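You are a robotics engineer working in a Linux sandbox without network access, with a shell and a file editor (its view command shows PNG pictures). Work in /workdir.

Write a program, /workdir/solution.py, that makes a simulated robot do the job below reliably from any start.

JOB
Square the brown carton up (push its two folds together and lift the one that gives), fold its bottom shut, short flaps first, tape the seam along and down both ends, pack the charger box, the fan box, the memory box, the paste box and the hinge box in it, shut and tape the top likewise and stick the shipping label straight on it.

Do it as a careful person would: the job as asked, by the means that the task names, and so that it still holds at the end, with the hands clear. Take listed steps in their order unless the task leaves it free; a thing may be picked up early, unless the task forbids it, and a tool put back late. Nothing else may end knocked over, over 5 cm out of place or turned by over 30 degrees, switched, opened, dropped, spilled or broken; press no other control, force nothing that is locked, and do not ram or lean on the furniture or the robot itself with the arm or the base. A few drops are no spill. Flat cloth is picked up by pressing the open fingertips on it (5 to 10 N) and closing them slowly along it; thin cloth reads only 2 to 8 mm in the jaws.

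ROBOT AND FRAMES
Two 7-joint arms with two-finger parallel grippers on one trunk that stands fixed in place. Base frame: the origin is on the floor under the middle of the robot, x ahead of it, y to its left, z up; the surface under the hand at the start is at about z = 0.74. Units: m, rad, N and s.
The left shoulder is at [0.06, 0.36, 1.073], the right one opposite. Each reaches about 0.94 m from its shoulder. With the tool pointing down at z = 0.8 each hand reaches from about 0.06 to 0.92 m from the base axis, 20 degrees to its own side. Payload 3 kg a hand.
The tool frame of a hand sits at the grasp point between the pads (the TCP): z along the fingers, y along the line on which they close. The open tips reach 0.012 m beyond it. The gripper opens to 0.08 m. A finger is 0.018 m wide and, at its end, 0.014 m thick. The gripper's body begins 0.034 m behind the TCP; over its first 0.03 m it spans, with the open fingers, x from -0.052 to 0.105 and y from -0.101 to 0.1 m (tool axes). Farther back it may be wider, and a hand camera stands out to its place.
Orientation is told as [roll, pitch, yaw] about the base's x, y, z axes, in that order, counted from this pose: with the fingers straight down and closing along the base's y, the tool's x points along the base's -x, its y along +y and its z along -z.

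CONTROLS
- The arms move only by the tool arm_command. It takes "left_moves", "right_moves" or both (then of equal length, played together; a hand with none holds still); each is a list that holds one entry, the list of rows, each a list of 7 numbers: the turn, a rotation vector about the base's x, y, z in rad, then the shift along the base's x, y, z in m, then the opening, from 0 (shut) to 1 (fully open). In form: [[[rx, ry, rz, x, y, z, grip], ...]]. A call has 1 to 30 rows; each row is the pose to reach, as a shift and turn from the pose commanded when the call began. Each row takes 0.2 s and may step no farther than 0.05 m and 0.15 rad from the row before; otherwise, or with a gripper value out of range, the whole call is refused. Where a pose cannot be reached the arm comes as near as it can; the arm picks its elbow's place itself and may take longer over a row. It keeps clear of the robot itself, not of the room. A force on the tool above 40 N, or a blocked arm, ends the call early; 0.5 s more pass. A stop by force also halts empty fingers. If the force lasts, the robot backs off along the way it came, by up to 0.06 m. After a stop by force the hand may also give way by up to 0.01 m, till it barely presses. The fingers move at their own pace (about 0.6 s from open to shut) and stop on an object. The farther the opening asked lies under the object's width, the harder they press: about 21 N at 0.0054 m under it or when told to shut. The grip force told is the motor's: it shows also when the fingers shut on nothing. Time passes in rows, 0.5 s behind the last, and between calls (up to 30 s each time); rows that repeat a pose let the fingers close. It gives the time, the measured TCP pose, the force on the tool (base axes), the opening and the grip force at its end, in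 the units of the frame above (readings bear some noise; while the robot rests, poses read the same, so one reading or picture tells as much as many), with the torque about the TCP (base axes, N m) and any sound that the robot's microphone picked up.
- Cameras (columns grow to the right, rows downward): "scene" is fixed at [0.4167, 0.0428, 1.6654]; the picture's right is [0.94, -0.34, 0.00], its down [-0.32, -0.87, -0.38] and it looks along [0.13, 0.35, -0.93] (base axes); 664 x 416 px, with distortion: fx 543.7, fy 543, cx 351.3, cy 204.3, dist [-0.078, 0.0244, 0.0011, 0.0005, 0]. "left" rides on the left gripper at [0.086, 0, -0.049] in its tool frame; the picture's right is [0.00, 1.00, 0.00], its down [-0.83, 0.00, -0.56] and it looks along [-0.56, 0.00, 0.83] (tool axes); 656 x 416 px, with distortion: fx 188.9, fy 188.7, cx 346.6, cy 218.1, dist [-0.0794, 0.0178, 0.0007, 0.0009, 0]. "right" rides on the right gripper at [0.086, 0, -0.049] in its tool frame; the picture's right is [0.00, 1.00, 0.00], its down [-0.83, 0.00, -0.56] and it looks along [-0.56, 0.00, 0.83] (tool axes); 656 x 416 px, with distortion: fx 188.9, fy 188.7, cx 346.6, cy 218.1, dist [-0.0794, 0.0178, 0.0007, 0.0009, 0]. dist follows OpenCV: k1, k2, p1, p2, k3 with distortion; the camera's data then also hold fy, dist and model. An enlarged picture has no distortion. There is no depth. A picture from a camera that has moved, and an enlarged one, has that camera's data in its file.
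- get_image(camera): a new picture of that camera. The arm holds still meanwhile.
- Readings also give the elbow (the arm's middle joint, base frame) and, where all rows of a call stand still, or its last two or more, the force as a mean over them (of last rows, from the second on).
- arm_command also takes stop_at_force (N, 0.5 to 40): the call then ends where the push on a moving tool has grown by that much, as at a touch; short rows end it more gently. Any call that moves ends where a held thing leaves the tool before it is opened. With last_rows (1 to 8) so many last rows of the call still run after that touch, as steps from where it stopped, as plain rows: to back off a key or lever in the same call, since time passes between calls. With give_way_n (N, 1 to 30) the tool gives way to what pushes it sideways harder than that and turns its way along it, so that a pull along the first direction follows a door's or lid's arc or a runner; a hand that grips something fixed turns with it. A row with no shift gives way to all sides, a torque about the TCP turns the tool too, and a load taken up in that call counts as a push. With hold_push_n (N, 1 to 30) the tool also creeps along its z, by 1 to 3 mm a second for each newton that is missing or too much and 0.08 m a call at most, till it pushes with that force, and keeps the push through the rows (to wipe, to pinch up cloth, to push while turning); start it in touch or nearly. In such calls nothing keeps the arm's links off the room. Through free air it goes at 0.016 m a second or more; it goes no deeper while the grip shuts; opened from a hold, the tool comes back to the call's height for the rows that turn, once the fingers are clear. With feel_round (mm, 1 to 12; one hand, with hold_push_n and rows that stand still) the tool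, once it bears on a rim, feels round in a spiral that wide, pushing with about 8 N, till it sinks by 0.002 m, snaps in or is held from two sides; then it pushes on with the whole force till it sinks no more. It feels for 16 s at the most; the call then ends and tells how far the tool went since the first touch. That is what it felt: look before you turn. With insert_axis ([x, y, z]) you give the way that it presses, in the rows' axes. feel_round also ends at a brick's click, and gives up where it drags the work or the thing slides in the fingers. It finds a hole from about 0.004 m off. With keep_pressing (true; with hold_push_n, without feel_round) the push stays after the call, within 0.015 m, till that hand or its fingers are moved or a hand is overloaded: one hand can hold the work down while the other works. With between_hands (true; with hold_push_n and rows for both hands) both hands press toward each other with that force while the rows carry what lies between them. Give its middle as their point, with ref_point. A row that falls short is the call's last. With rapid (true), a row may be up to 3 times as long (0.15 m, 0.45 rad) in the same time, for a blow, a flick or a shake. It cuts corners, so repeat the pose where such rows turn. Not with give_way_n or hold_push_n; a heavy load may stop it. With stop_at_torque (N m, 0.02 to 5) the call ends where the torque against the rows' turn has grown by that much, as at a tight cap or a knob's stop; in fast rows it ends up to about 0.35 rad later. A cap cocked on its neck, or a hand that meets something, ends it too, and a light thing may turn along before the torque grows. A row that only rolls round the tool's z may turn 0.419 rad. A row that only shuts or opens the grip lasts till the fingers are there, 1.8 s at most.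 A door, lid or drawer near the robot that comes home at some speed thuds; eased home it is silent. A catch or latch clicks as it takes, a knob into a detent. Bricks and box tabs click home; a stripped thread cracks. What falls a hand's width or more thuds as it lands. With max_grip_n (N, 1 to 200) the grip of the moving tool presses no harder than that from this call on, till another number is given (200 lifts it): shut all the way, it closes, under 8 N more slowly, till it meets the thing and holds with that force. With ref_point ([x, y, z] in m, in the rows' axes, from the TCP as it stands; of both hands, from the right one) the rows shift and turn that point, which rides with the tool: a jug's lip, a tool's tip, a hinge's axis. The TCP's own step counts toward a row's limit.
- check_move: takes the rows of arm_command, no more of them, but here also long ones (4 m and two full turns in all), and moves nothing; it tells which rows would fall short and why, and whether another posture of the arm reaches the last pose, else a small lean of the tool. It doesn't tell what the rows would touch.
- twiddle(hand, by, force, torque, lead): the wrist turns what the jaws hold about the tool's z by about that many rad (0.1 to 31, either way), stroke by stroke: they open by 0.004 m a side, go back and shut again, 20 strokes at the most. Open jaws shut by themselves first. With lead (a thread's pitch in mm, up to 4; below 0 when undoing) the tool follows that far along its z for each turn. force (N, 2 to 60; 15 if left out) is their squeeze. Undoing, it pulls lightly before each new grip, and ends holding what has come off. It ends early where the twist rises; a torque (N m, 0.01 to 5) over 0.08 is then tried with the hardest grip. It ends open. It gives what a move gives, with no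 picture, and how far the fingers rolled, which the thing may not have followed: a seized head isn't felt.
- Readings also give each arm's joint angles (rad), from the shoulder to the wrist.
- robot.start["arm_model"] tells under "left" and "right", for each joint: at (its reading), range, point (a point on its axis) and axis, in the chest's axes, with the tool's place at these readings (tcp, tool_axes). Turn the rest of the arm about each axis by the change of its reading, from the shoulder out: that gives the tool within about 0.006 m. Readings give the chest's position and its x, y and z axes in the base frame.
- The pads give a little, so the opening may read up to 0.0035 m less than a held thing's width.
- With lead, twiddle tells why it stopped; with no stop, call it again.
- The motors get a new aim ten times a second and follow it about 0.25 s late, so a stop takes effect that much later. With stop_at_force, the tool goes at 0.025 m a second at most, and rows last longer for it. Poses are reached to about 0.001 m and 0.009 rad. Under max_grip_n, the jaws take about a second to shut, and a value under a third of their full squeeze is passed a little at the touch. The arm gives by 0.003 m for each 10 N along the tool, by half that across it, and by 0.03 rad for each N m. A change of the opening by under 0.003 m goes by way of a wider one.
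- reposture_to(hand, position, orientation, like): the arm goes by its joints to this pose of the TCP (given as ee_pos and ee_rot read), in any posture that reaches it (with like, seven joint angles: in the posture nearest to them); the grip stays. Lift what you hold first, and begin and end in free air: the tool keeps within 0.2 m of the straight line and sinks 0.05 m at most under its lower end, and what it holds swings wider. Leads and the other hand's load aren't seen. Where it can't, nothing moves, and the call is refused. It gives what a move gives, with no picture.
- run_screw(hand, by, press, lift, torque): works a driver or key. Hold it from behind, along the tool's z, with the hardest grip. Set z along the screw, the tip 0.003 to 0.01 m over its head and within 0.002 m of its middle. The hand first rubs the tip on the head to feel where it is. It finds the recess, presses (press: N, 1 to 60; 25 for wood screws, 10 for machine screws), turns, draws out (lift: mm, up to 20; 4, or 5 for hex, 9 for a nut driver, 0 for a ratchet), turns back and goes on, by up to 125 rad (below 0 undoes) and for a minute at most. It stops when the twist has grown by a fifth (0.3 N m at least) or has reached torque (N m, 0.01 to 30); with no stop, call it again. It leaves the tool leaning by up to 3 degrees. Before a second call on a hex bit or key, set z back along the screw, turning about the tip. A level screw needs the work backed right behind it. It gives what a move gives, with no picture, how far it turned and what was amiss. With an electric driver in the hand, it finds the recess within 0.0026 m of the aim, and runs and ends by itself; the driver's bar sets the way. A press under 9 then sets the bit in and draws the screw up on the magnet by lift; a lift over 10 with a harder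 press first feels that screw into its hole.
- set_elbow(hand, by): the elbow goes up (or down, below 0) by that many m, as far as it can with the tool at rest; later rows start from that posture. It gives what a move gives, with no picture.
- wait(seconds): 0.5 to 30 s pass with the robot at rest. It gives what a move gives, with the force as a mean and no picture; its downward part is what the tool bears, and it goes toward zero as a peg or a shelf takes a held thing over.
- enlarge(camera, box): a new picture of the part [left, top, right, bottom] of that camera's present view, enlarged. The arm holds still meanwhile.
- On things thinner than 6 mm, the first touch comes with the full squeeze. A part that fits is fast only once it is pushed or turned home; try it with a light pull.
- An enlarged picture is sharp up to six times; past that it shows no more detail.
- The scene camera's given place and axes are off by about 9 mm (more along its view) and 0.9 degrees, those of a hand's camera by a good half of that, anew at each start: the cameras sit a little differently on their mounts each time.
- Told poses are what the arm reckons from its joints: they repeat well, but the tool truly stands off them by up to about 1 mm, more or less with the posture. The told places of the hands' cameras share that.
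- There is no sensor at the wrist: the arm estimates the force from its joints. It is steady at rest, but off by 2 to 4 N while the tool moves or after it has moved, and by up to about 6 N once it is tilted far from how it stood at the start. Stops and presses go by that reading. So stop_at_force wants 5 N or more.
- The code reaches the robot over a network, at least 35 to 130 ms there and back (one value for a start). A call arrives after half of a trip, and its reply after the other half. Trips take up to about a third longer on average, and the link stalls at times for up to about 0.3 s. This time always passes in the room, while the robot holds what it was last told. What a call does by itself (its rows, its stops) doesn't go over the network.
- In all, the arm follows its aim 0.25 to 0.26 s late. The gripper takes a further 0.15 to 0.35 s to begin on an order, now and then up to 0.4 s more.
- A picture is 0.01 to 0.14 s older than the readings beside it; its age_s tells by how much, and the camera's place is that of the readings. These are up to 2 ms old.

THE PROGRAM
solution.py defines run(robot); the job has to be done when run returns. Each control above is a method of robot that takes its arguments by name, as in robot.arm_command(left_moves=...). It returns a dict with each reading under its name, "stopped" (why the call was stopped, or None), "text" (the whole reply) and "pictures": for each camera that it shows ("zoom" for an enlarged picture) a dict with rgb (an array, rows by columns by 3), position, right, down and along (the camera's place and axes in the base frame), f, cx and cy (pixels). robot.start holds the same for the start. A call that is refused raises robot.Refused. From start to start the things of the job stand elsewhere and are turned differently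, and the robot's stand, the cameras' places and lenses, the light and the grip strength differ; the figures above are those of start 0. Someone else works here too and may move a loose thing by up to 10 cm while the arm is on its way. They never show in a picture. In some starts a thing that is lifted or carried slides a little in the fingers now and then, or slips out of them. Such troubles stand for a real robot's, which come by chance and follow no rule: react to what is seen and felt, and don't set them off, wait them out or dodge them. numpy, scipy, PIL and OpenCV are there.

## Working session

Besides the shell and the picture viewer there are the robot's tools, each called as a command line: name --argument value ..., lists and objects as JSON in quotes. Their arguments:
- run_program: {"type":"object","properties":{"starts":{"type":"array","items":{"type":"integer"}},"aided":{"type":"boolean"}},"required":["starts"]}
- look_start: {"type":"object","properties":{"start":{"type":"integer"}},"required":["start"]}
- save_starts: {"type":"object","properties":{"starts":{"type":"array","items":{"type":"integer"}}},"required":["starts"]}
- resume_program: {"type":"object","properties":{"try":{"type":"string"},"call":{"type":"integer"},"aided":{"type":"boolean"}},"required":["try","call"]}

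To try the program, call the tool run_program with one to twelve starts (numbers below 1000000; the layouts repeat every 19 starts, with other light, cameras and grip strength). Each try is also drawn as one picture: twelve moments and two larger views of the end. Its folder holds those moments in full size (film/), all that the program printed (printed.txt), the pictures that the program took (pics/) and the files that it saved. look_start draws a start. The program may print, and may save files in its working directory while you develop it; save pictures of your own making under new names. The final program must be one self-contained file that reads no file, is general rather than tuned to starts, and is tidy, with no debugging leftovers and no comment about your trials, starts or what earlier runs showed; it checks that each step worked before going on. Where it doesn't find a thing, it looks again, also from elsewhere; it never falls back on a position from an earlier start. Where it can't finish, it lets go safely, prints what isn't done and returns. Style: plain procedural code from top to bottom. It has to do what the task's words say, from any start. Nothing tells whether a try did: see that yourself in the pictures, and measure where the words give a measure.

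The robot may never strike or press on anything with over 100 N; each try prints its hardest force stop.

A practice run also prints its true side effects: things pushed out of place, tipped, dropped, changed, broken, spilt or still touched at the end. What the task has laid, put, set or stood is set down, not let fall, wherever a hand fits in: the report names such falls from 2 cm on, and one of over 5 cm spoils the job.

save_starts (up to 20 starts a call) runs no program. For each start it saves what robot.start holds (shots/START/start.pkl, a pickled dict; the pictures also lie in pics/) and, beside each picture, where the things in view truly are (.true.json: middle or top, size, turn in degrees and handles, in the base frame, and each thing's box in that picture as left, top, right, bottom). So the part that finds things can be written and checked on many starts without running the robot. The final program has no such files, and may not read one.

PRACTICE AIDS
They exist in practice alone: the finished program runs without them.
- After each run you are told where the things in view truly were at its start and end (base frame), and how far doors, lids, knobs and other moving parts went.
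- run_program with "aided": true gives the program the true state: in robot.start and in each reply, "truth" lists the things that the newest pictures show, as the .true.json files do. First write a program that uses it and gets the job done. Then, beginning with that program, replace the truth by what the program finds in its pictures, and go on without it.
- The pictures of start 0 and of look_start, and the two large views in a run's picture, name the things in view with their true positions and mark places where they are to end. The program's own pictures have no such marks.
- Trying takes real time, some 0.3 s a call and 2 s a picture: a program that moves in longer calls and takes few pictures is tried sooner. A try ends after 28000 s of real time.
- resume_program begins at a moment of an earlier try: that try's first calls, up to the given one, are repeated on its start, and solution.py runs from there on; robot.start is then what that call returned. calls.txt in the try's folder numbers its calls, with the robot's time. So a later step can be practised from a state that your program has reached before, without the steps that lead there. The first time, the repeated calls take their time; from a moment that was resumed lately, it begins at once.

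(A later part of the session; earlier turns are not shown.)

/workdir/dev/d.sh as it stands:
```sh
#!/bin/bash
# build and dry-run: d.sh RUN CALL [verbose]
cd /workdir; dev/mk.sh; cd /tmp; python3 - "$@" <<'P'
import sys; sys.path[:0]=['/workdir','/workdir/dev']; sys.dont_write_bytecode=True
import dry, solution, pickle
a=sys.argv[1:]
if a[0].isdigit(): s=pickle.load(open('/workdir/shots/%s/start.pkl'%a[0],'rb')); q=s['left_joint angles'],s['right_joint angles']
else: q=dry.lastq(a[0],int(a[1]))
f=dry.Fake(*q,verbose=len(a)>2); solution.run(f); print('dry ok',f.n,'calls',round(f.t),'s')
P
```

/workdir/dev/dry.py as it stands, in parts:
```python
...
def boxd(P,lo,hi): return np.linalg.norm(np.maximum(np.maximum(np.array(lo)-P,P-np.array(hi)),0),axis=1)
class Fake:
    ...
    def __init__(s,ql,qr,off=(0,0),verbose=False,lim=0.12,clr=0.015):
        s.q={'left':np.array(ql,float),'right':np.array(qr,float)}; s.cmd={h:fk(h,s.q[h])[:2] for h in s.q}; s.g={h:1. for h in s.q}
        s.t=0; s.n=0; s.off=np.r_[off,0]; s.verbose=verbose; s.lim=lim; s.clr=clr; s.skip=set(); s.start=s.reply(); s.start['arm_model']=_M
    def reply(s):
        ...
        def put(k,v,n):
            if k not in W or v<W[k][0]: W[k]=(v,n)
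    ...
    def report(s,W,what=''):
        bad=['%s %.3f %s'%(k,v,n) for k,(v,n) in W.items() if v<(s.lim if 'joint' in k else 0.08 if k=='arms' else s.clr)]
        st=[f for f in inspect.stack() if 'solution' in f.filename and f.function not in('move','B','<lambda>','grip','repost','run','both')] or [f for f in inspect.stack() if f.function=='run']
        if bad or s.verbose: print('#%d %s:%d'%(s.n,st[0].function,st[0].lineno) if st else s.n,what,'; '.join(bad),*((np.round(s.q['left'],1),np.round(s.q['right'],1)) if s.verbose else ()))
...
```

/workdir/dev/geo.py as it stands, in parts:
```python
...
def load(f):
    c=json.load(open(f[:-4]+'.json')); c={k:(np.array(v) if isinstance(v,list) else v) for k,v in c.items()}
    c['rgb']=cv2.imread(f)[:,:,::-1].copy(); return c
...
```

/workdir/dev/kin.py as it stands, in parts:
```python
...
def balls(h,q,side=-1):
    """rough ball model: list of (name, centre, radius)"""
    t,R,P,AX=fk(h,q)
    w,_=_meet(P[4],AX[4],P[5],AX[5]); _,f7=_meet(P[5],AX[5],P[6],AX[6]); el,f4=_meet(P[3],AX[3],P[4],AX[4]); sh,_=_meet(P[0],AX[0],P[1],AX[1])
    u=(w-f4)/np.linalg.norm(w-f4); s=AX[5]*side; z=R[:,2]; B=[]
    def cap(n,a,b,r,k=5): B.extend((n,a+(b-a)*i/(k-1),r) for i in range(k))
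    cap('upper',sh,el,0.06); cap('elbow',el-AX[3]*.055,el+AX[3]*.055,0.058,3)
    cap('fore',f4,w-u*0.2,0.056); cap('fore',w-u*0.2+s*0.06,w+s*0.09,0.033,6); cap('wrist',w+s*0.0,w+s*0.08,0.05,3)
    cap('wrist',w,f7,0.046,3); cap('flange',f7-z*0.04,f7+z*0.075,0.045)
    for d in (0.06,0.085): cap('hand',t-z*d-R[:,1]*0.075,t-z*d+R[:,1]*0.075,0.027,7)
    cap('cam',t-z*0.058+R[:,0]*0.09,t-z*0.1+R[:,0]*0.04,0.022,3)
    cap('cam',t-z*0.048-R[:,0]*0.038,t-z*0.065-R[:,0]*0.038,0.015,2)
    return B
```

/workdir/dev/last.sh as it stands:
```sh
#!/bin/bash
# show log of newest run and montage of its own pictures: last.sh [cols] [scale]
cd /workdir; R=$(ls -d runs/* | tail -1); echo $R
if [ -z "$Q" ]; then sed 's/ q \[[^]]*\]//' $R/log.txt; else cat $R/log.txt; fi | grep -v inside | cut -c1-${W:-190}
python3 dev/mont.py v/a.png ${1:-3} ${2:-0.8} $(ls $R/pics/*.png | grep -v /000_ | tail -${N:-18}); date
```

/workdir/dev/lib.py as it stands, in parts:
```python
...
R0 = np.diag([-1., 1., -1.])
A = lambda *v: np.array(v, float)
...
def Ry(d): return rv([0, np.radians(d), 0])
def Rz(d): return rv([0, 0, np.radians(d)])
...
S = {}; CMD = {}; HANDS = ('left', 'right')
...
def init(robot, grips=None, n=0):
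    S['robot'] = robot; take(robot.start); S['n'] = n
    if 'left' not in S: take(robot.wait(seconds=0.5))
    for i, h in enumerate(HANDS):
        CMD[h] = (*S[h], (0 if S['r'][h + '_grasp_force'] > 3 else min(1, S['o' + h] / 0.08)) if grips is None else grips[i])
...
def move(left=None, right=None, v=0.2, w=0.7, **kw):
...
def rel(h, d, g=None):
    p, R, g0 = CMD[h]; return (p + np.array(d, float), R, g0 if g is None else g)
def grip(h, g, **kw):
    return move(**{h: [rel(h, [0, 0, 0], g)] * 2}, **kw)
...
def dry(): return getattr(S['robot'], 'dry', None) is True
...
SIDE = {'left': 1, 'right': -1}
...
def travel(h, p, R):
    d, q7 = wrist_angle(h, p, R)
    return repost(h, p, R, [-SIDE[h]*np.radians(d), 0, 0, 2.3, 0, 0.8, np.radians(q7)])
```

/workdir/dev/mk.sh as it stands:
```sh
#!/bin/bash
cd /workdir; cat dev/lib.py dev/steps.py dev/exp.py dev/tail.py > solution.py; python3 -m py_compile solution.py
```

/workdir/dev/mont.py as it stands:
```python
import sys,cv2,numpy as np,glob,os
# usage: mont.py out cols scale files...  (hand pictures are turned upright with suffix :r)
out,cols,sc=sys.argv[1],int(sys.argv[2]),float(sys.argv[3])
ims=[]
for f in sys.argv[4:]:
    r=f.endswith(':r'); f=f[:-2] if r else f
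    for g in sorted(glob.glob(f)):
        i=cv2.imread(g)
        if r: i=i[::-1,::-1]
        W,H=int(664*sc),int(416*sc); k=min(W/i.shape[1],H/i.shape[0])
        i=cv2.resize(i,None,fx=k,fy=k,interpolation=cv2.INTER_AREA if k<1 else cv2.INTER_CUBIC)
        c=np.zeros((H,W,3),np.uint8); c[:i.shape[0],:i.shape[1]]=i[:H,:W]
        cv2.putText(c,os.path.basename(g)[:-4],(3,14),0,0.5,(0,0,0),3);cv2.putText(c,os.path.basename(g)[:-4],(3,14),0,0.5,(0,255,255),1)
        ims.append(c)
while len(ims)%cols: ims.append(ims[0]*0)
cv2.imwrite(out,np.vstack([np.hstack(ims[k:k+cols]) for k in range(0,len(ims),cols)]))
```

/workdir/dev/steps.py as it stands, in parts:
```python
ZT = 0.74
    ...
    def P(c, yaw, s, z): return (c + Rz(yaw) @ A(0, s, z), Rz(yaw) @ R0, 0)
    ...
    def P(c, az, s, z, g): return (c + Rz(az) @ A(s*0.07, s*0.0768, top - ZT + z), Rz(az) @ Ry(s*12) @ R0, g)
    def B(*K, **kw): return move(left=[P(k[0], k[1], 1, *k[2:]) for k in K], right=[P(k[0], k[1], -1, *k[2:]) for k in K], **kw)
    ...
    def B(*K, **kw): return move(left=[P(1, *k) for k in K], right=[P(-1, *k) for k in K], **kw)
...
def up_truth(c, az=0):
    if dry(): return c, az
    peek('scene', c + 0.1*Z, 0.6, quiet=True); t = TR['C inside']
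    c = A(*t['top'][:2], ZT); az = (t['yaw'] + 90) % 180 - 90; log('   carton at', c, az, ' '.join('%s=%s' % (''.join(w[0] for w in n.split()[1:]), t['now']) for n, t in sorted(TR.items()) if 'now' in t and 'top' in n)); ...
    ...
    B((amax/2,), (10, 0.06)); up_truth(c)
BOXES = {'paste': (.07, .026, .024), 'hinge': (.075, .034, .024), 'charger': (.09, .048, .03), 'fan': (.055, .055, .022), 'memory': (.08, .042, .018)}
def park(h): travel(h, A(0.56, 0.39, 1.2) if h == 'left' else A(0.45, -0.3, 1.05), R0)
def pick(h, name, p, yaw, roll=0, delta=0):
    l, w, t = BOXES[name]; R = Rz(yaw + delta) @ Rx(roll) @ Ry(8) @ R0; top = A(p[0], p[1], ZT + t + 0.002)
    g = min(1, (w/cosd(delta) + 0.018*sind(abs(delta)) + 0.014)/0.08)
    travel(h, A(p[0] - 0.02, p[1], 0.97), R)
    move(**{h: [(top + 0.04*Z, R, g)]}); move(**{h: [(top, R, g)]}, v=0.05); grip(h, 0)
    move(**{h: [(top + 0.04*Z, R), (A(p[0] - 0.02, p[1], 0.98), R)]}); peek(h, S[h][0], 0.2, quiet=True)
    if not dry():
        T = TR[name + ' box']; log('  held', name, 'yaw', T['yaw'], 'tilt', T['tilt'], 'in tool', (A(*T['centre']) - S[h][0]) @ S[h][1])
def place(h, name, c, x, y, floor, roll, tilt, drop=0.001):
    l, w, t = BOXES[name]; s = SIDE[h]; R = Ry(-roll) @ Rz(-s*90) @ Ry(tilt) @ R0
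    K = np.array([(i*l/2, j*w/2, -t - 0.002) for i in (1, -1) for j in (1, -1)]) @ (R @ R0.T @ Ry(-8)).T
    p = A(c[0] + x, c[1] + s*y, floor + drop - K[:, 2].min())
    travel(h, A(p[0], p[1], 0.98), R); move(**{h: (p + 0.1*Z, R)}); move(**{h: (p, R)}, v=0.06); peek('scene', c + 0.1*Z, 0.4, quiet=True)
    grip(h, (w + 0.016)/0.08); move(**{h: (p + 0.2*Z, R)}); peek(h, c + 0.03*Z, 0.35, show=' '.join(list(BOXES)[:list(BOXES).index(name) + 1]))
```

View /workdir/v/a.png

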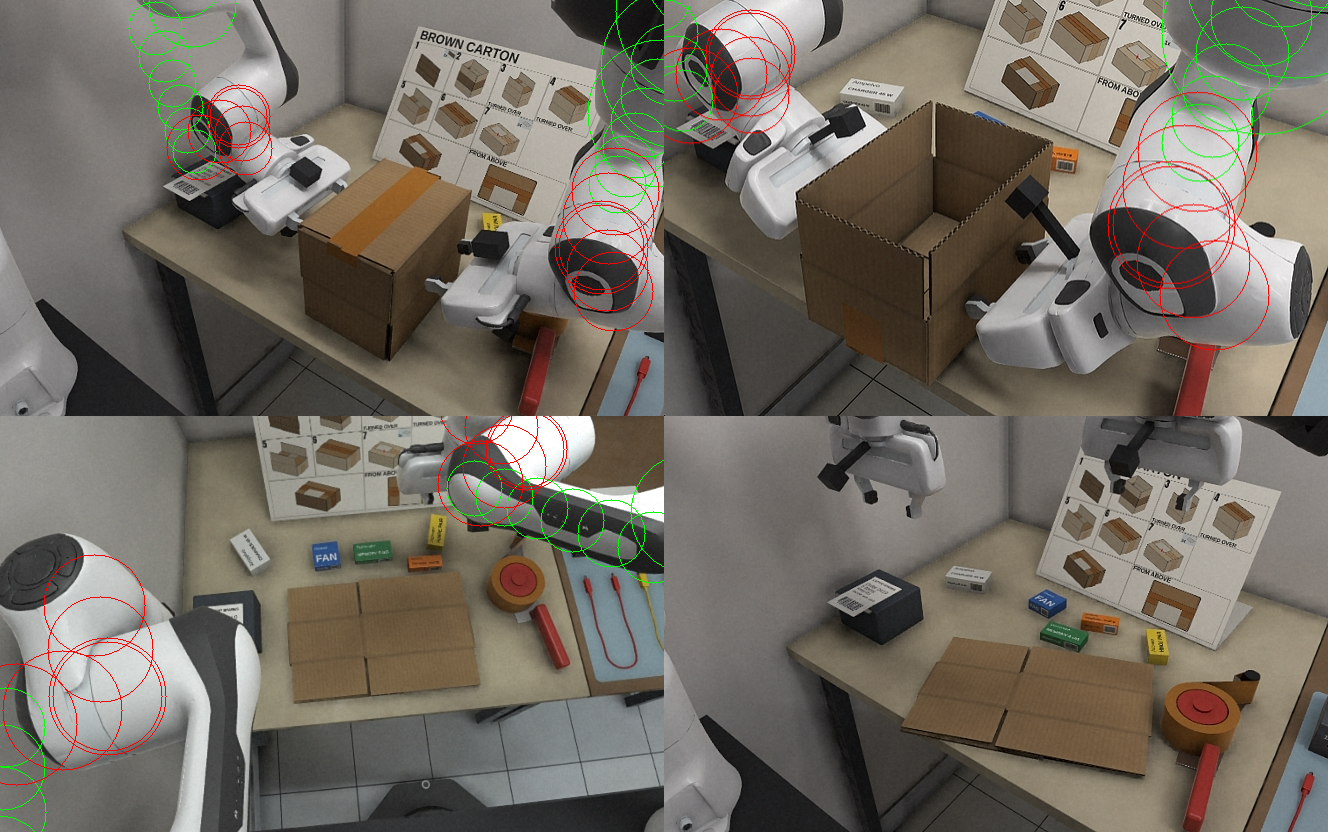

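```bash
cd /workdir && python3 - <<'E'
s=open('dev/kin.py').read()
s=s.replace("s=AX[5]*side;","s=AX[5]*(-1 if h=='left' else 1);").replace("w+s*0.08,0.05,3)","w+s*0.08,0.055,3)")
open('dev/kin.py','w').write(s)
s=open('dev/dry.py').read()
s=s.replace("            own=[i","            for k,(lo,hi) in s.boxes.items(): d=boxd(P[h],lo,hi)-r[h]; put(h[0]+' '+k,d.min(),B[h][d.argmin()][0])\n            own=[i").replace("s.skip=set();","s.skip=set(); s.boxes={};")
s=s.replace("'repost','run','both')","'repost','run','both','travel','straighten')")
open('dev/dry.py','w').write(s)
E
cat > dev/exp.py <<'E'
def run(robot):
    init(robot, (.4, .4), 128)
    c = A(0.439, 0.099, ZT)
    if dry(): robot.boxes = {'farflap': (c + A(.11, -.075, 0), c + A(.114, .075, .165)), 'nearflap': (c + A(-.114, -.075, 0), c + A(-.11, .075, .165)), 'lwall': (c + A(-.11, .075, 0), c + A(.11, .08, .091)), 'rwall': (c + A(-.11, -.08, 0), c + A(.11, -.075, .091))}
    pick('right', 'paste', (0.739, 0.104), 110, delta=30); place('right', 'paste', c, -0.034, -0.002, 0.747, -26, 15)
    pick('right', 'hinge', (0.735, -0.013), 29, roll=20); place('right', 'hinge', c, 0.031, -0.002, 0.747, 26, 15)
    park('right')
E
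dev/d.sh 022_start13 128
```

```text
#3 pick:266 SHORT right row 4 by 0.019 r farflap 0.009 wrist
#4 pick:266 SHORT right row 2 by 0.019 r farflap 0.009 wrist
#8 place:274  r farflap 0.014 hand; r nearflap 0.007 hand; r lwall 0.004 cam; r rwall -0.000 cam
#9 place:275  r farflap 0.014 hand; r nearflap 0.007 hand; r lwall 0.004 cam; r rwall -0.000 cam
#10 place:275  r farflap 0.014 hand; r nearflap 0.007 hand
#13 pick:266  r items 0.000 hand
#14 pick:266  r items 0.000 hand
#17 place:274  r nearflap 0.015 hand
#18 place:274  r farflap 0.010 hand; r nearflap -0.004 wrist; r lwall 0.004 cam; r rwall 0.002 cam
#19 place:275  r farflap 0.010 hand; r nearflap -0.004 wrist; r lwall 0.004 cam; r rwall 0.002 cam
#20 place:275  r farflap 0.010 hand; r nearflap 0.011 hand
dry ok 21 calls 41 s
```

```bash
cd /workdir && python3 - <<'E'
s=open('dev/steps.py').read()
s=s.replace("    grip(h, (w + 0.016)/0.08); move(","""    grip(h, (w + 0.016)/0.08)
    if name == 'hinge':
        W = lambda x, z, r, g: (A(c[0] + x, p[1], z), Ry(r) @ R, g)
        move(**{h: [W(x, 0.795, 0, .6), W(-0.03, 0.795, 22, 0.1)]}, v=0.05); move(**{h: [W(-0.03, 0.776, 22, 0.1), W(0.006, 0.776, 0, 0.2), W(0.002, 0.79, 0, 0.2)]}, v=0.04, w=0.35)
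    move(""")
open('dev/steps.py','w').write(s)
s=open('dev/exp.py').read().split("    pick(")[0]
s+="""    pick('right', 'hinge', (0.735, -0.013), 29, roll=20); place('right', 'hinge', c, 0.006, 0, 0.7435, 0, 15, drop=0.004)
    park('right')
    pick('left', 'paste', (0.739, 0.104), -70, delta=30); place('left', 'paste', c, -0.034, 0, 0.747, -26, 15)
    pick('left', 'charger', (0.714, 0.407), -72); place('left', 'charger', c, -0.003, 0, 0.7435, 0, 15, drop=0.006)
    pick('left', 'fan', (0.739, 0.224), -8); place('left', 'fan', c, -0.003, -0.005, 0.7735, 0, 8)
    pick('left', 'memory', (0.667, 0.14), -83, roll=-8); place('left', 'memory', c, -0.003, -0.005, 0.7955, 0, 8)
    park('left'); up_truth(c)
"""
open('dev/exp.py','w').write(s)
E
dev/d.sh 022_start13 128
```

```text
#3 pick:266  r items 0.000 hand
#4 pick:266  r items 0.000 hand
#8 place:274  r farflap 0.002 hand; r nearflap 0.014 hand; r lwall 0.006 cam; r rwall 0.004 cam
#9 place:275  r farflap 0.002 hand; r nearflap 0.014 hand; r lwall 0.006 cam; r rwall 0.004 cam
#10 place:278  r farflap 0.002 hand; r nearflap 0.005 hand; r lwall 0.008 cam; r rwall 0.013 cam
#11 place:278  r farflap 0.002 hand; r nearflap 0.005 hand; r lwall 0.006 cam; r rwall -0.003 cam
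#12 place:279  r farflap 0.005 hand; r nearflap 0.011 hand
#21 place:274  l farflap 0.014 hand; l nearflap 0.007 hand; l lwall -0.001 cam; l rwall 0.006 cam
#22 place:275  l farflap 0.014 hand; l nearflap 0.007 hand; l lwall -0.001 cam; l rwall 0.006 cam
#23 place:279  l farflap 0.014 hand; l nearflap 0.007 hand
#26 pick:266  l feeder -0.011 hand
#27 pick:266  l feeder -0.011 hand
#31 place:274  l farflap 0.011 hand; l nearflap 0.005 hand; l lwall 0.013 cam; l rwall 0.008 cam
#32 place:275  l farflap 0.011 hand; l nearflap 0.005 hand; l lwall 0.013 cam; l rwall 0.008 cam
#33 place:279  l farflap 0.011 hand; l nearflap 0.005 hand
#41 place:274  l farflap 0.011 hand; l nearflap 0.005 hand; l rwall 0.012 cam
#42 place:275  l farflap 0.011 hand; l nearflap 0.005 hand; l rwall 0.012 cam
#43 place:279  l farflap 0.011 hand; l nearflap 0.005 hand
#46 pick:266  l items 0.011 hand
#47 pick:266  l items 0.011 hand
#51 place:274  l farflap 0.011 hand; l nearflap 0.005 hand
#52 place:275  l farflap 0.011 hand; l nearflap 0.005 hand
#53 place:279  l farflap 0.013 hand; l nearflap 0.007 hand
dry ok 54 calls 104 s
```

```bash
cd /workdir && sed -i "s/c, 0.006, 0, 0.7435/c, 0.004, 0.004, 0.7435/; s/c, -0.034, 0, 0.747/c, -0.034, 0.004, 0.747/" dev/exp.py && sed -i "s/W(0.006, 0.776, 0, 0.2)/W(0.003, 0.776, 0, 0.27)/" dev/steps.py && dev/d.sh 022_start13 128 | sed -n '5,9p'
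```

```text
#10 place:278  r farflap 0.004 hand; r nearflap 0.005 hand; r lwall 0.012 cam; r rwall 0.013 cam
#11 place:278  r farflap 0.005 hand; r nearflap 0.005 hand; r lwall 0.010 cam; r rwall -0.003 cam
#12 place:279  r farflap 0.006 hand; r nearflap 0.010 hand
#21 place:274  l farflap 0.014 hand; l nearflap 0.007 hand; l lwall -0.001 cam; l rwall 0.010 cam
#22 place:275  l farflap 0.014 hand; l nearflap 0.007 hand; l lwall -0.001 cam; l rwall 0.010 cam
```

```bash
cd /workdir && sed -i "s/0.004, 0.004, 0.7435, 0, 15/0.004, 0.006, 0.7435, 0, 20/; s/-0.034, 0.004, 0.747, -26, 15/-0.034, 0.005, 0.747, -26, 20/" dev/exp.py && dev/d.sh 022_start13 128 | sed -n '3,9p'
```

```text
#8 place:274  r farflap 0.004 hand; r nearflap 0.012 hand; r lwall 0.008 cam; r rwall 0.013 cam
#9 place:275  r farflap 0.004 hand; r nearflap 0.012 hand; r lwall 0.008 cam; r rwall 0.013 cam
#10 place:278  r farflap 0.004 hand; r nearflap 0.005 hand; r lwall 0.009 cam
#11 place:278  r farflap 0.005 hand; r nearflap 0.005 hand; r lwall 0.008 cam; r rwall 0.002 cam
#12 place:279  r farflap 0.006 hand; r nearflap 0.010 hand
#21 place:274  l farflap 0.015 hand; l nearflap 0.006 hand; l lwall 0.007 cam; l rwall 0.007 cam
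#22 place:275  l farflap 0.015 hand; l nearflap 0.006 hand; l lwall 0.007 cam; l rwall 0.007 cam
```

resume_program --try "022_start13" --call 128 --aided true

```text
start 13: the program ran to its end; ended at 278 s after 28 calls; force stops 1, the hardest at 57 N; side effects: px paste is still touched; picture: runs/023_start13/film.png
truly, at the start (base frame, m): brown carton middle [0.477, 0.163, 0.742], turned -69.0 degrees; charger box middle [0.714, 0.407, 0.755], turned -72.0 degrees; brown carton inside top [0.44, 0.149, 0.818], turned -69.0 degrees; fan box middle [0.739, 0.224, 0.751], turned -98.0 degrees; memory box middle [0.667, 0.14, 0.749], turned -83.0 degrees; paste box middle [0.739, 0.104, 0.752], turned -70.0 degrees; hinge box middle [0.735, -0.013, 0.752], turned 29.0 degrees; shipping label middle [0.48, 0.459, 0.815], turned -92.0 degrees; label feeder middle [0.506, 0.458, 0.777], turned -92.0 degrees; brown carton left top flap middle [0.538, 0.225, 0.748], turned to 0.0 degrees (shut 90.0, open 0.0); brown carton left wall middle [0.464, 0.196, 0.748], turned to 2.0 degrees (shut 90.0, open 0.0); brown carton back top flap middle [0.609, 0.054, 0.751], turned to 0.0 degrees (shut 90.0, open 0.0); brown carton front top flap middle [0.555, 0.194, 0.742], turned to 0.0 degrees (shut 90.0, open 0.0); brown carton left bottom flap middle [0.389, 0.167, 0.748], turned to 0.0 degrees (shut 90.0, open 0.0); brown carton back wall middle [0.531, 0.024, 0.751], turned to 178.0 degrees (shut 90.0, open 0.0); red tape gun middle [0.552, -0.161, 0.769], turned 10.0 degrees
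truly, at the end (base frame, m): brown carton middle [0.437, 0.176, 0.787], turned 1.0 degrees; charger box middle [0.714, 0.407, 0.755], turned -72.0 degrees; brown carton inside top [0.439, 0.099, 0.748], turned 1.0 degrees; fan box middle [0.739, 0.224, 0.751], turned -98.0 degrees; memory box middle [0.667, 0.14, 0.749], turned -83.0 degrees; paste box middle [0.403, 0.106, 0.82], turned -96.0 degrees; hinge box middle [0.457, 0.088, 0.756], turned 93.0 degrees; shipping label middle [0.48, 0.459, 0.815], turned -92.0 degrees; brown carton left top flap middle [0.334, 0.097, 0.867], turned to 5.3 degrees (shut 90.0, open 0.0); brown carton left wall middle [0.33, 0.096, 0.787], turned to 87.4 degrees (shut 90.0, open 0.0); brown carton left bottom flap middle [0.368, 0.099, 0.746], turned to 89.9 degrees (shut 90.0, open 0.0); brown carton back wall middle [0.447, 0.023, 0.787], turned to 92.6 degrees (shut 90.0, open 0.0); brown carton front bottom flap middle [0.438, 0.138, 0.742], turned to 90.2 degrees (shut 90.0, open 0.0); brown carton back bottom flap middle [0.446, 0.061, 0.742], turned to 90.1 degrees (shut 90.0, open 0.0); brown carton front top flap middle [0.436, 0.201, 0.862], turned to -40.6 degrees (shut 90.0, open 0.0); brown carton back top flap middle [0.448, -0.002, 0.862], turned to -40.1 degrees (shut 90.0, open 0.0)
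truly, parts that move: brown carton left top flap turns from 90 (shut) to 0 (open) degrees: 0 at the start, -1.5 to 5.3 on the way, 5.3 at the end; brown carton left wall turns from 90 (shut) to 0 (open) degrees: 2 at the start, 2 to 87.4 on the way, 87.4 at the end; brown carton back top flap turns from 90 (shut) to 0 (open) degrees: 0 at the start, -82.2 to 0 on the way, -40.1 at the end; brown carton front top flap turns from 90 (shut) to 0 (open) degrees: 0 at the start, -83.3 to 0 on the way, -40.6 at the end; brown carton left bottom flap turns from 90 (shut) to 0 (open) degrees: 0 at the start, 0 to 89.9 on the way, 89.9 at the end; brown carton back wall turns from 90 (shut) to 0 (open) degrees: 178 at the start, 92.6 to 178 on the way, 92.6 at the end; brown carton right top flap turns from 90 (shut) to 0 (open) degrees: -0 at the start, -0 to -0 on the way, -0 at the end; brown carton right wall turns from 90 (shut) to 0 (open) degrees: 87.4 at the start, 87.4 to 87.4 on the way, 87.4 at the end
```

```bash
cd /workdir && W=260 dev/last.sh 3 0.7; python3 dev/mont.py v/a.png 3 0.7 $(ls runs/023*/pics/*zoom.png | tail -4) runs/023*/film/1[01]*.png
```

```text
runs/023_start13
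#129 repost right [ 0.7148 -0.0132  0.9702] 
#130 t239 r p [ 0.7349 -0.013   0.8063] err [-0.1  0.   0.3] 0.3 F [1.0, -0.1, -1.0] o 0.0481 
#131 t240 r p [ 0.735  -0.0132  0.7662] err [ 0.  -0.2  0.2] 0.3 F [0.8, 1.2, -1.3] o 0.0481 
#132 t242 r p [ 0.736  -0.0133  0.7686] err [ 1.  -0.3  2.6] 0.5 F [-1.4, -0.3, 3.5] o 0.0348 
#133 t244 r p [ 0.7156 -0.013   0.9803] err [0.6 0.  0.3] 0.4 F [0.3, 0.3, -1.4] o 0.0348 
  held hinge yaw 30.0 tilt 4 in tool [-0.002  -0.0007  0.0159]
#136 repost right [0.4433 0.0927 0.9799] 
#137 t248 r p [0.4425 0.0929 0.8805] err [-0.5 -0.1 -0.2] 0.3 F [-1.9, 1.0, -2.7] o 0.0348 
#138 t250 r p [0.4435 0.0926 0.7814] err [ 0.5 -0.4  0.7] 0.3 F [-1.8, 1.5, 0.6] o 0.0347 
#141 t252 r p [0.4434 0.0926 0.7805] err [ 0.4 -0.4 -0.2] 0.3 F [-2.2, 2.6, -2.4] o 0.0497 
#142 t254 r p [0.4081 0.0927 0.7952] err [-0.9 -0.3  0.2] 0.3 F [0.1, 0.4, 0.6] o 0.0075 
#143 t257 r p [0.4412 0.0928 0.7901] err [ 0.2 -0.2  0.1] 0.3 F [0.9, 1.3, -3.6] o 0.0163 
#144 t259 r p [0.4431 0.0938 0.9797] err [ 0.1  0.8 -1. ] 0.3 F [1.3, 2.1, -1.6] o 0.0163 
  peek#145 bbf=90.1 btf=-40.2 bw=92.6 ftf=-40.7 ltf=-1.5 lw=87.4 rtf=-0.0 rw=87.4
      C [0.445, 0.176, 0.787] yaw 1.0 tilt 90 [0.742, 0.833] 
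      paste box [0.739, 0.104, 0.752] yaw -70.0 tilt 0 [0.74, 0.764] [0.07, 0.026, 0.024]
      hinge box [0.467, 0.088, 0.756] yaw 93.0 tilt 0 [0.744, 0.768] [0.075, 0.034, 0.024]
#146 repost right [ 0.4502 -0.3003  1.05  ] 
#147 repost left [0.7187 0.1047 0.9699] 
#148 t266 l p [0.7393 0.1037 0.8077] err [ 0.3 -0.3  1.7] 0.3 F [-0.2, -0.5, -0.6] o 0.0528 
#149 t268 l p [0.7394 0.103  0.7663] err [ 0.4 -1.   0.3] 0.3 F [-0.5, -1.0, 0.2] o 0.0528 
#150 t270 l p [0.7394 0.1029 0.7663] err [ 0.4 -1.1  0.3] 0.3 F [-0.2, -0.8, 0.8] o 0.0247 
#151 t272 l p [0.7191 0.1032 0.9796] err [ 0.1 -0.8 -0.4] 0.2 F [-0.5, -1.5, 0.2] o 0.0247 
  held paste yaw -39.0 tilt 1 in tool [ 0.0003 -0.0008  0.0138]
#154 repost left [0.4052 0.104  0.9804] 
#155 t275 l p [0.4049 0.1039 0.8833] err [-0.1 -0.1  0.2] 0.1 F [-1.2, -0.2, -2.3] o 0.0247 
#156 t278 l p [0.4085 0.1015 0.8316] err [ 3.5 -2.5 48.5] 4.2 F [-0.3, -0.9, -0.9] o 0.0246 stopped in row 8 (left hand): the force on the tool passed its limit at 57 N (the readings are from after the stop); the commanded pose is now the measured one
ABORT move failed
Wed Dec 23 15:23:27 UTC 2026
```

View /workdir/v/a.png

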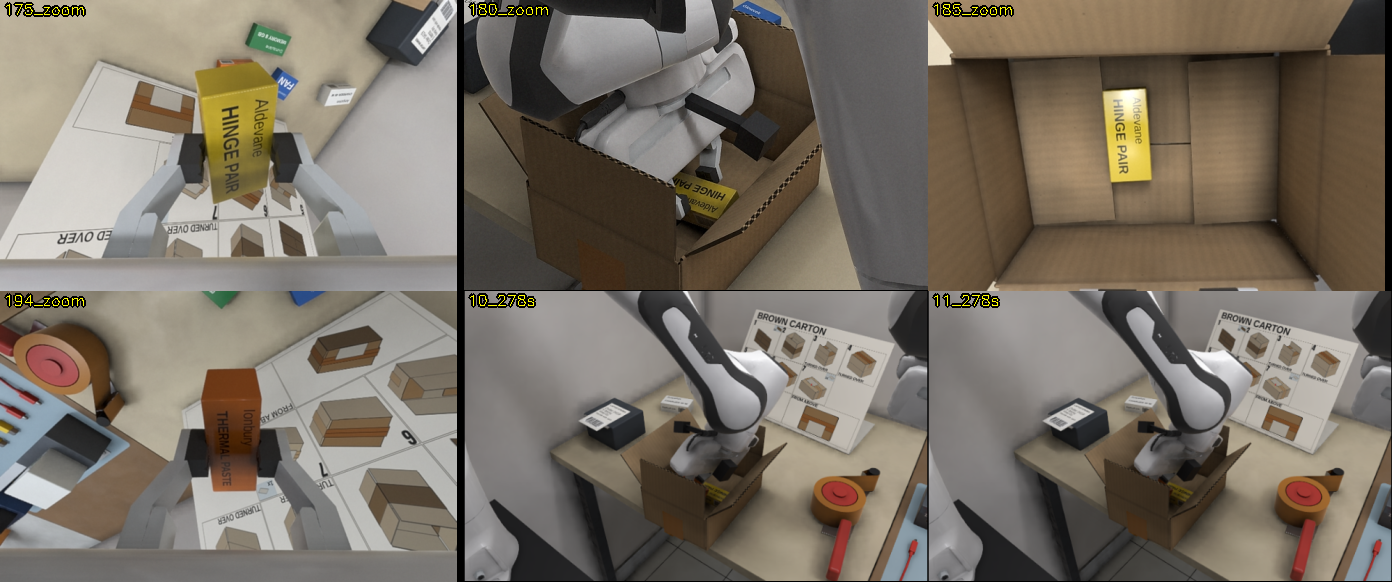

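```bash
cd /workdir
python3 - <<'E'
s=open('dev/steps.py').read()
a=s.index("    if name == 'hinge':"); b=s.index("    move(**{h: (p + 0.2*Z, R)})")
s=s[:a]+"""    if name == 'memory':
        R = Ry(roll) @ R; p = A(c[0] - 0.002, p[1], 0.774)
        move(**{h: [rel(h, (0.008, 0, 0.018)), (p + 0.022*Z, R, 0.05), (p, R, 0.05), (p, R, 1)]}, v=0.04, w=0.35)
"""+s[b:]
s=s.replace("BOXES = {'paste': (.07, .026, .024), 'hinge': (.075, .034, .024), 'charger': (.09, .048, .03), 'fan': (.055, .055, .022), 'memory': (.08, .042, .018)}","BOXES = {'memory': (.08, .042, .018), 'paste': (.07, .026, .024), 'charger': (.09, .048, .03), 'fan': (.055, .055, .022), 'hinge': (.075, .034, .024)}")
open('dev/steps.py','w').write(s)
s=open('dev/exp.py').read().split("    pick(")[0]
s+="""    park('right')
    pick('left', 'memory', (0.667, 0.14), -83, roll=5); place('left', 'memory', c, -0.031, 0.005, 0.747, -28, 20)
    pick('left', 'paste', (0.739, 0.104), -70, delta=30); place('left', 'paste', c, -0.029, 0.005, 0.747, -28, 20)
    pick('left', 'charger', (0.714, 0.407), -72); place('left', 'charger', c, 0.002, 0.005, 0.7435, 0, 20, drop=0.003)
    pick('left', 'fan', (0.739, 0.224), -8); place('left', 'fan', c, 0.002, -0.005, 0.7735, 0, 8)
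    park('left')
    pick('right', 'hinge', (0.735, -0.013), 29); place('right', 'hinge', c, 0.002, 0, 0.7955, 0, 8)
    park('right'); up_truth(c)
"""
open('dev/exp.py','w').write(s)
E
dev/d.sh 022_start13 128 | awk 'NR<12'
```

```text
#3 pick:266  l farflap 0.004 hand
#4 pick:266  l farflap -0.005 wrist
#5 pick:266  l farflap -0.005 wrist
#6 pick:267  l farflap 0.004 hand
#8 place:274  l farflap 0.012 hand
#9 place:274  l farflap 0.010 hand; l nearflap 0.012 hand; l lwall 0.005 cam; l rwall 0.007 cam
#10 place:275  l farflap 0.010 hand; l nearflap 0.012 hand; l lwall 0.005 cam; l rwall 0.007 cam
#11 place:278  l farflap 0.002 hand; l nearflap 0.006 hand; l lwall 0.007 cam; l rwall 0.007 cam
#12 place:279  l farflap 0.010 hand; l nearflap 0.006 hand
#19 place:274  l farflap 0.011 hand
#20 place:274  l farflap 0.008 hand; l nearflap 0.014 hand; l lwall 0.006 cam; l rwall 0.007 cam
```

```bash
cd /workdir && cp dev/exp.py dev/exp_pack.py && cat > dev/exp.py <<'E'
def run(robot):
    init(robot); D = []
    for x, y, z, yaw, tilt in ((0.45, 0.18, 1.08, 0, 0), (0.55, 0.18, 1.02, 30, 30), (0.62, 0.18, 1.1, 160, 0), (0.55, 0.18, 1.08, 90, 0)):
        move(**{h: (A(x, 0.13 + s*y, z), Rz(-s*yaw) @ Ry(tilt) @ R0, 1) for h, s in SIDE.items()}, v=0.24)
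        if dry(): continue
        for h in SIDE:
            r = robot.get_image(camera=h); D.append(dict(r['pictures'][h], hand=h, pose=S[h], truth=r.get('truth')))
    if not dry():
        r = robot.get_image(camera='scene'); D.append(dict(r['pictures']['scene'], hand='scene', truth=r.get('truth')))
        pickle.dump(D, open('survey.pkl', 'wb'))
E
for s in 1 5 13 17; do dev/d.sh $s; done; dev/d.sh 13 v; python3 - <<'E'
import pickle,numpy as np
for s in range(19):
    st=pickle.load(open('/workdir/shots/%d/start.pkl'%s,'rb')); print(s,np.round(st['left_ee_pos'],2),np.round(st['right_ee_pos'],2),end=' | ')
E
```

```text
#2 run:283  arms 0.063 wrist/wrist
#3 run:283  arms 0.053 wrist/wrist
dry ok 4 calls 10 s
#1 run:283  l wall -0.006 elbow
#2 run:283  arms 0.055 wrist/wrist
#3 run:283  arms 0.046 wrist/wrist
dry ok 4 calls 10 s
#2 run:283  arms 0.061 wrist/wrist
#3 run:283  arms 0.052 wrist/wrist
dry ok 4 calls 10 s
#2 run:283  arms 0.062 wrist/wrist
#3 run:283  arms 0.053 wrist/wrist
dry ok 4 calls 10 s
#2 run:283  arms 0.061 wrist/wrist
#3 run:283  arms 0.052 wrist/wrist
dry ok 4 calls 10 s
0 [0.41 0.44 0.99] [0.48 0.06 0.99] | 1 [0.39 0.43 1.09] [0.65 0.01 1.01] | 2 [0.49 0.41 1.  ] [ 0.55 -0.04  1.01] | 3 [0.42 0.43 1.  ] [ 0.4  -0.07  1.08] | 4 [0.44 0.35 1.07] [ 0.58 -0.01  1.01] | 5 [0.33 0.45 1.05] [0.51 0.03 0.99] | 6 [0.46 0.41 1.07] [ 0.48 -0.04  1.  ] | 7 [0.44 0.39 1.01] [ 0.48 -0.06  0.99] | 8 [0.49 0.43 1.03] [ 0.48 -0.05  1.  ] | 9 [0.46 0.44 0.98] [0.48 0.04 0.98] | 10 [0.38 0.41 0.99] [ 0.6 -0.   1. ] | 11 [0.41 0.4  1.06] [0.48 0.02 1.06] | 12 [0.34 0.49 1.09] [0.51 0.02 1.01] | 13 [0.47 0.34 1.03] [ 0.61 -0.    1.08] | 14 [0.4 0.4 1. ] [0.48 0.02 1.03] | 15 [0.41 0.39 1.03] [ 0.41 -0.05  1.05] | 16 [0.38 0.37 1.06] [0.55 0.02 1.03] | 17 [0.49 0.43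 1.03] [ 0.48 -0.07  0.99] | 18 [0.39 0.4  1.01] [0.48 0.02 1.03] | 
```

```bash
cd /workdir && cat > dev/exp.py <<'E'
def run(robot):
    init(robot); D = []
    for h in ('right', 'left'): travel(h, A(0.45, 0.11 + SIDE[h]*0.22, 1.08), R0)
    for x, z, yaw, tilt in ((0.45, 1.08, 0, 0), (0.55, 1.02, 30, 30), (0.62, 1.1, 160, 0), (0.55, 1.08, 90, 0)):
        move(**{h: (A(x, 0.11 + s*0.22, z), Rz(-s*yaw) @ Ry(tilt) @ R0, 1) for h, s in SIDE.items()}, v=0.24)
        if dry(): continue
        for h in SIDE:
            r = robot.get_image(camera=h); D.append(dict(r['pictures'][h], hand=h, pose=S[h], truth=r.get('truth')))
    if not dry():
        r = robot.get_image(camera='scene'); D.append(dict(r['pictures']['scene'], hand='scene', truth=r.get('truth')))
        pickle.dump(D, open('survey.pkl', 'wb'))
E
for s in 1 3 5 12; do dev/d.sh $s; done; dev/d.sh 13 v
```

```text
#1 run:282 repost l wall -0.006 hand
#2 run:282 repost l wall -0.006 hand
dry ok 6 calls 15 s
#1 run:282 repost l wall -0.006 hand
#2 run:282 repost l wall -0.006 hand
dry ok 6 calls 15 s
#1 run:282 repost l wall -0.024 hand
#2 run:282 repost l wall -0.024 hand
dry ok 6 calls 15 s
#1 run:282 repost l wall -0.068 hand
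#2 run:282 repost l wall -0.068 hand
dry ok 6 calls 15 s
dry ok 6 calls 15 s
```

run_program --starts '[0,1,2,3,4,5,6,7,8,9,10,11]' --aided true

```text
start 0: the program ran to its end; ended at 15 s after 15 calls; force stops 0; side effects: none; picture: runs/024_start0/film.png
truly, at the start (base frame, m): charger box middle [0.693, 0.482, 0.755], turned -118.0 degrees; brown carton inside top [0.461, 0.328, 0.818], turned -86.0 degrees; fan box middle [0.666, 0.35, 0.751], turned -119.0 degrees; memory box middle [0.695, 0.254, 0.749], turned -87.0 degrees; paste box middle [0.771, 0.342, 0.752], turned 101.0 degrees; hinge box middle [0.692, 0.128, 0.752], turned -57.0 degrees; shipping label middle [0.421, 0.53, 0.815], turned -75.0 degrees; label feeder middle [0.446, 0.537, 0.777], turned -75.0 degrees; brown carton left bottom flap middle [0.418, 0.361, 0.748], turned to 0.0 degrees (shut 90.0, open 0.0); red tape gun middle [0.552, -0.061, 0.769], turned 10.0 degrees; brown carton left wall middle [0.498, 0.366, 0.748], turned to 2.0 degrees (shut 90.0, open 0.0); brown carton back wall middle [0.51, 0.181, 0.751], turned to 178.0 degrees (shut 90.0, open 0.0); brown carton back bottom flap middle [0.426, 0.176, 0.751], turned to 0.0 degrees (shut 90.0, open 0.0); brown carton front bottom flap middle [0.417, 0.325, 0.742], turned to 0.0 degrees (shut 90.0, open 0.0); brown carton back top flap middle [0.594, 0.187, 0.751], turned to 0.0 degrees (shut 90.0, open 0.0); brown carton left top flap middle [0.578, 0.371, 0.748], turned to 0.0 degrees (shut 90.0, open 0.0)
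truly, at the end (base frame, m): charger box middle [0.693, 0.482, 0.755], turned -118.0 degrees; brown carton inside top [0.461, 0.328, 0.818], turned -86.0 degrees; fan box middle [0.666, 0.35, 0.751], turned -119.0 degrees; memory box middle [0.695, 0.254, 0.749], turned -87.0 degrees; paste box middle [0.771, 0.342, 0.752], turned 101.0 degrees; hinge box middle [0.692, 0.128, 0.752], turned -57.0 degrees; shipping label middle [0.421, 0.53, 0.815], turned -75.0 degrees; red tape gun middle [0.552, -0.061, 0.769], turned 10.0 degrees; brown carton left top flap middle [0.578, 0.371, 0.748], turned to 0.0 degrees (shut 90.0, open 0.0); brown carton left wall middle [0.498, 0.366, 0.748], turned to 2.0 degrees (shut 90.0, open 0.0); brown carton front top flap middle [0.584, 0.336, 0.742], turned to 0.0 degrees (shut 90.0, open 0.0); red plug middle [0.578, -0.211, 0.745], turned -90.0 degrees; brown carton left bottom flap middle [0.418, 0.361, 0.748], turned to 0.0 degrees (shut 90.0, open 0.0); brown carton back top flap middle [0.594, 0.187, 0.751], turned to 0.0 degrees (shut 90.0, open 0.0); brown carton back wall middle [0.51, 0.181, 0.751], turned to 178.0 degrees (shut 90.0, open 0.0); brown carton front bottom flap middle [0.417, 0.325, 0.742], turned to 0.0 degrees (shut 90.0, open 0.0)
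truly, parts that move: brown carton left bottom flap turns from 90 (shut) to 0 (open) degrees: 0 at the start, 0 to 0 on the way, 0 at the end; brown carton left wall turns from 90 (shut) to 0 (open) degrees: 2 at the start, 2 to 2 on the way, 2 at the end; brown carton back wall turns from 90 (shut) to 0 (open) degrees: 178 at the start, 178 to 178 on the way, 178 at the end; brown carton back bottom flap turns from 90 (shut) to 0 (open) degrees: 0 at the start, 0 to 0 on the way, 0 at the end; brown carton front bottom flap turns from 90 (shut) to 0 (open) degrees: 0 at the start, 0 to 0 on the way, 0 at the end; brown carton back top flap turns from 90 (shut) to 0 (open) degrees: 0 at the start, 0 to 0 on the way, 0 at the end; brown carton left top flap turns from 90 (shut) to 0 (open) degrees: 0 at the start, 0 to 0 on the way, 0 at the end; brown carton front top flap turns from 90 (shut) to 0 (open) degrees: 0 at the start, 0 to 0 on the way, 0 at the end

start 1: the program ran to its end; ended at 14 s after 15 calls; force stops 0; side effects: none; picture: runs/024_start1/film.png
truly, at the start (base frame, m): charger box middle [0.722, 0.395, 0.755], turned 28.0 degrees; brown carton inside top [0.473, 0.215, 0.818], turned -90.0 degrees; fan box middle [0.698, 0.235, 0.751], turned -88.0 degrees; memory box middle [0.698, 0.135, 0.749], turned -89.0 degrees; paste box middle [0.659, 0.029, 0.752], turned -92.0 degrees; hinge box middle [0.731, -0.008, 0.752], turned -15.0 degrees; shipping label middle [0.523, 0.44, 0.815], turned -90.0 degrees; brown carton back top flap middle [0.597, 0.065, 0.751], turned to 0.0 degrees (shut 90.0, open 0.0); brown carton back wall middle [0.513, 0.065, 0.751], turned to 178.0 degrees (shut 90.0, open 0.0); red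 tape gun middle [0.552, -0.161, 0.769], turned 10.0 degrees; carton leaflet middle [0.897, 0.14, 0.873], turned -90.0 degrees; brown carton front top flap middle [0.597, 0.215, 0.742], turned to 0.0 degrees (shut 90.0, open 0.0); label feeder middle [0.549, 0.44, 0.777], turned -90.0 degrees; brown carton back bottom flap middle [0.429, 0.065, 0.751], turned to 0.0 degrees (shut 90.0, open 0.0); brown carton left top flap middle [0.593, 0.25, 0.748], turned to 0.0 degrees (shut 90.0, open 0.0); brown carton left wall middle [0.513, 0.25, 0.748], turned to 2.0 degrees (shut 90.0, open 0.0)
truly, at the end (base frame, m): brown carton middle [0.513, 0.215, 0.742], turned -90.0 degrees; charger box middle [0.722, 0.395, 0.755], turned 28.0 degrees; brown carton inside top [0.473, 0.215, 0.818], turned -90.0 degrees; fan box middle [0.698, 0.235, 0.751], turned -88.0 degrees; memory box middle [0.698, 0.135, 0.749], turned -89.0 degrees; paste box middle [0.659, 0.029, 0.752], turned -92.0 degrees; hinge box middle [0.731, -0.008, 0.752], turned -15.0 degrees; shipping label middle [0.523, 0.44, 0.815], turned -90.0 degrees; red tape gun middle [0.552, -0.161, 0.769], turned 10.0 degrees; label feeder middle [0.549, 0.44, 0.777], turned -90.0 degrees; brown carton left wall middle [0.513, 0.25, 0.748], turned to 2.0 degrees (shut 90.0, open 0.0); brown carton left top flap middle [0.593, 0.25, 0.748], turned to 0.0 degrees (shut 90.0, open 0.0); brown carton front top flap middle [0.597, 0.215, 0.742], turned to 0.0 degrees (shut 90.0, open 0.0); brown carton left bottom flap middle [0.433, 0.25, 0.748], turned to 0.0 degrees (shut 90.0, open 0.0); brown carton right top flap middle [0.593, 0.03, 0.744], turned to -0.0 degrees (shut 90.0, open 0.0); brown carton back wall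 middle [0.513, 0.065, 0.751], turned to 178.0 degrees (shut 90.0, open 0.0)
truly, parts that move: brown carton back top flap turns from 90 (shut) to 0 (open) degrees: 0 at the start, 0 to 0 on the way, 0 at the end; brown carton back wall turns from 90 (shut) to 0 (open) degrees: 178 at the start, 178 to 178 on the way, 178 at the end; brown carton front top flap turns from 90 (shut) to 0 (open) degrees: 0 at the start, 0 to 0 on the way, 0 at the end; brown carton back bottom flap turns from 90 (shut) to 0 (open) degrees: 0 at the start, 0 to 0 on the way, 0 at the end; brown carton left top flap turns from 90 (shut) to 0 (open) degrees: 0 at the start, 0 to 0 on the way, 0 at the end; brown carton left wall turns from 90 (shut) to 0 (open) degrees: 2 at the start, 2 to 2 on the way, 2 at the end; brown carton left bottom flap turns from 90 (shut) to 0 (open) degrees: 0 at the start, 0 to 0 on the way, 0 at the end; brown carton front bottom flap turns from 90 (shut) to 0 (open) degrees: 0 at the start, 0 to 0 on the way, 0 at the end

start 2: the program ran to its end; ended at 14 s after 15 calls; force stops 0; side effects: none; picture: runs/024_start2/film.png
truly, at the start (base frame, m): brown carton middle [0.536, 0.194, 0.742], turned -106.0 degrees; charger box middle [0.722, 0.459, 0.755], turned 0.0 degrees; brown carton inside top [0.498, 0.205, 0.818], turned -106.0 degrees; fan box middle [0.756, 0.162, 0.751], turned -39.0 degrees; memory box middle [0.677, 0.376, 0.749], turned 98.0 degrees; paste box middle [0.765, 0.035, 0.752], turned -91.0 degrees; hinge box middle [0.678, -0.002, 0.752], turned -13.0 degrees; shipping label middle [0.486, 0.436, 0.815], turned -115.0 degrees; label feeder middle [0.51, 0.425, 0.777], turned -115.0 degrees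; brown carton back top flap middle [0.574, 0.026, 0.751], turned to 0.0 degrees (shut 90.0, open 0.0); red tape gun middle [0.552, -0.161, 0.769], turned 10.0 degrees; brown carton back wall middle [0.494, 0.05, 0.751], turned to 178.0 degrees (shut 90.0, open 0.0); brown carton left bottom flap middle [0.47, 0.25, 0.748], turned to 0.0 degrees (shut 90.0, open 0.0); brown carton left wall middle [0.546, 0.227, 0.748], turned to 2.0 degrees (shut 90.0, open 0.0); brown carton back bottom flap middle [0.413, 0.074, 0.751], turned to 0.0 degrees (shut 90.0, open 0.0); brown carton front bottom flap middle [0.456, 0.217, 0.742], turned to 0.0 degrees (shut 90.0, open 0.0)
truly, at the end (base frame, m): brown carton middle [0.536, 0.194, 0.742], turned -106.0 degrees; charger box middle [0.722, 0.459, 0.755], turned 0.0 degrees; brown carton inside top [0.498, 0.205, 0.818], turned -106.0 degrees; fan box middle [0.756, 0.162, 0.751], turned -39.0 degrees; memory box middle [0.677, 0.376, 0.749], turned 98.0 degrees; paste box middle [0.765, 0.035, 0.752], turned -91.0 degrees; hinge box middle [0.678, -0.002, 0.752], turned -13.0 degrees; shipping label middle [0.486, 0.436, 0.815], turned -115.0 degrees; red tape gun middle [0.552, -0.161, 0.769], turned 10.0 degrees; label feeder middle [0.51, 0.425, 0.777], turned -115.0 degrees; brown carton left wall middle [0.546, 0.227, 0.748], turned to 2.0 degrees (shut 90.0, open 0.0); brown carton left bottom flap middle [0.47, 0.25, 0.748], turned to 0.0 degrees (shut 90.0, open 0.0); brown carton back top flap middle [0.574, 0.026, 0.751], turned to 0.0 degrees (shut 90.0, open 0.0); brown carton left top flap middle [0.623, 0.205, 0.748], turned to 0.0 degrees (shut 90.0, open 0.0); brown carton front bottom flap middle [0.456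, 0.217, 0.742], turned to 0.0 degrees (shut 90.0, open 0.0); brown carton back wall middle [0.494, 0.05, 0.751], turned to 178.0 degrees (shut 90.0, open 0.0)
truly, parts that move: brown carton back top flap turns from 90 (shut) to 0 (open) degrees: 0 at the start, 0 to 0 on the way, 0 at the end; brown carton back wall turns from 90 (shut) to 0 (open) degrees: 178 at the start, 178 to 178 on the way, 178 at the end; brown carton left bottom flap turns from 90 (shut) to 0 (open) degrees: 0 at the start, 0 to 0 on the way, 0 at the end; brown carton left wall turns from 90 (shut) to 0 (open) degrees: 2 at the start, 2 to 2 on the way, 2 at the end; brown carton back bottom flap turns from 90 (shut) to 0 (open) degrees: 0 at the start, 0 to 0 on the way, 0 at the end; brown carton front bottom flap turns from 90 (shut) to 0 (open) degrees: 0 at the start, 0 to 0 on the way, 0 at the end; brown carton left top flap turns from 90 (shut) to 0 (open) degrees: 0 at the start, 0 to 0 on the way, 0 at the end; brown carton front top flap turns from 90 (shut) to 0 (open) degrees: 0 at the start, 0 to 0 on the way, 0 at the end

start 3: the program ran to its end; ended at 12 s after 15 calls; force stops 0; side effects: none; picture: runs/024_start3/film.png
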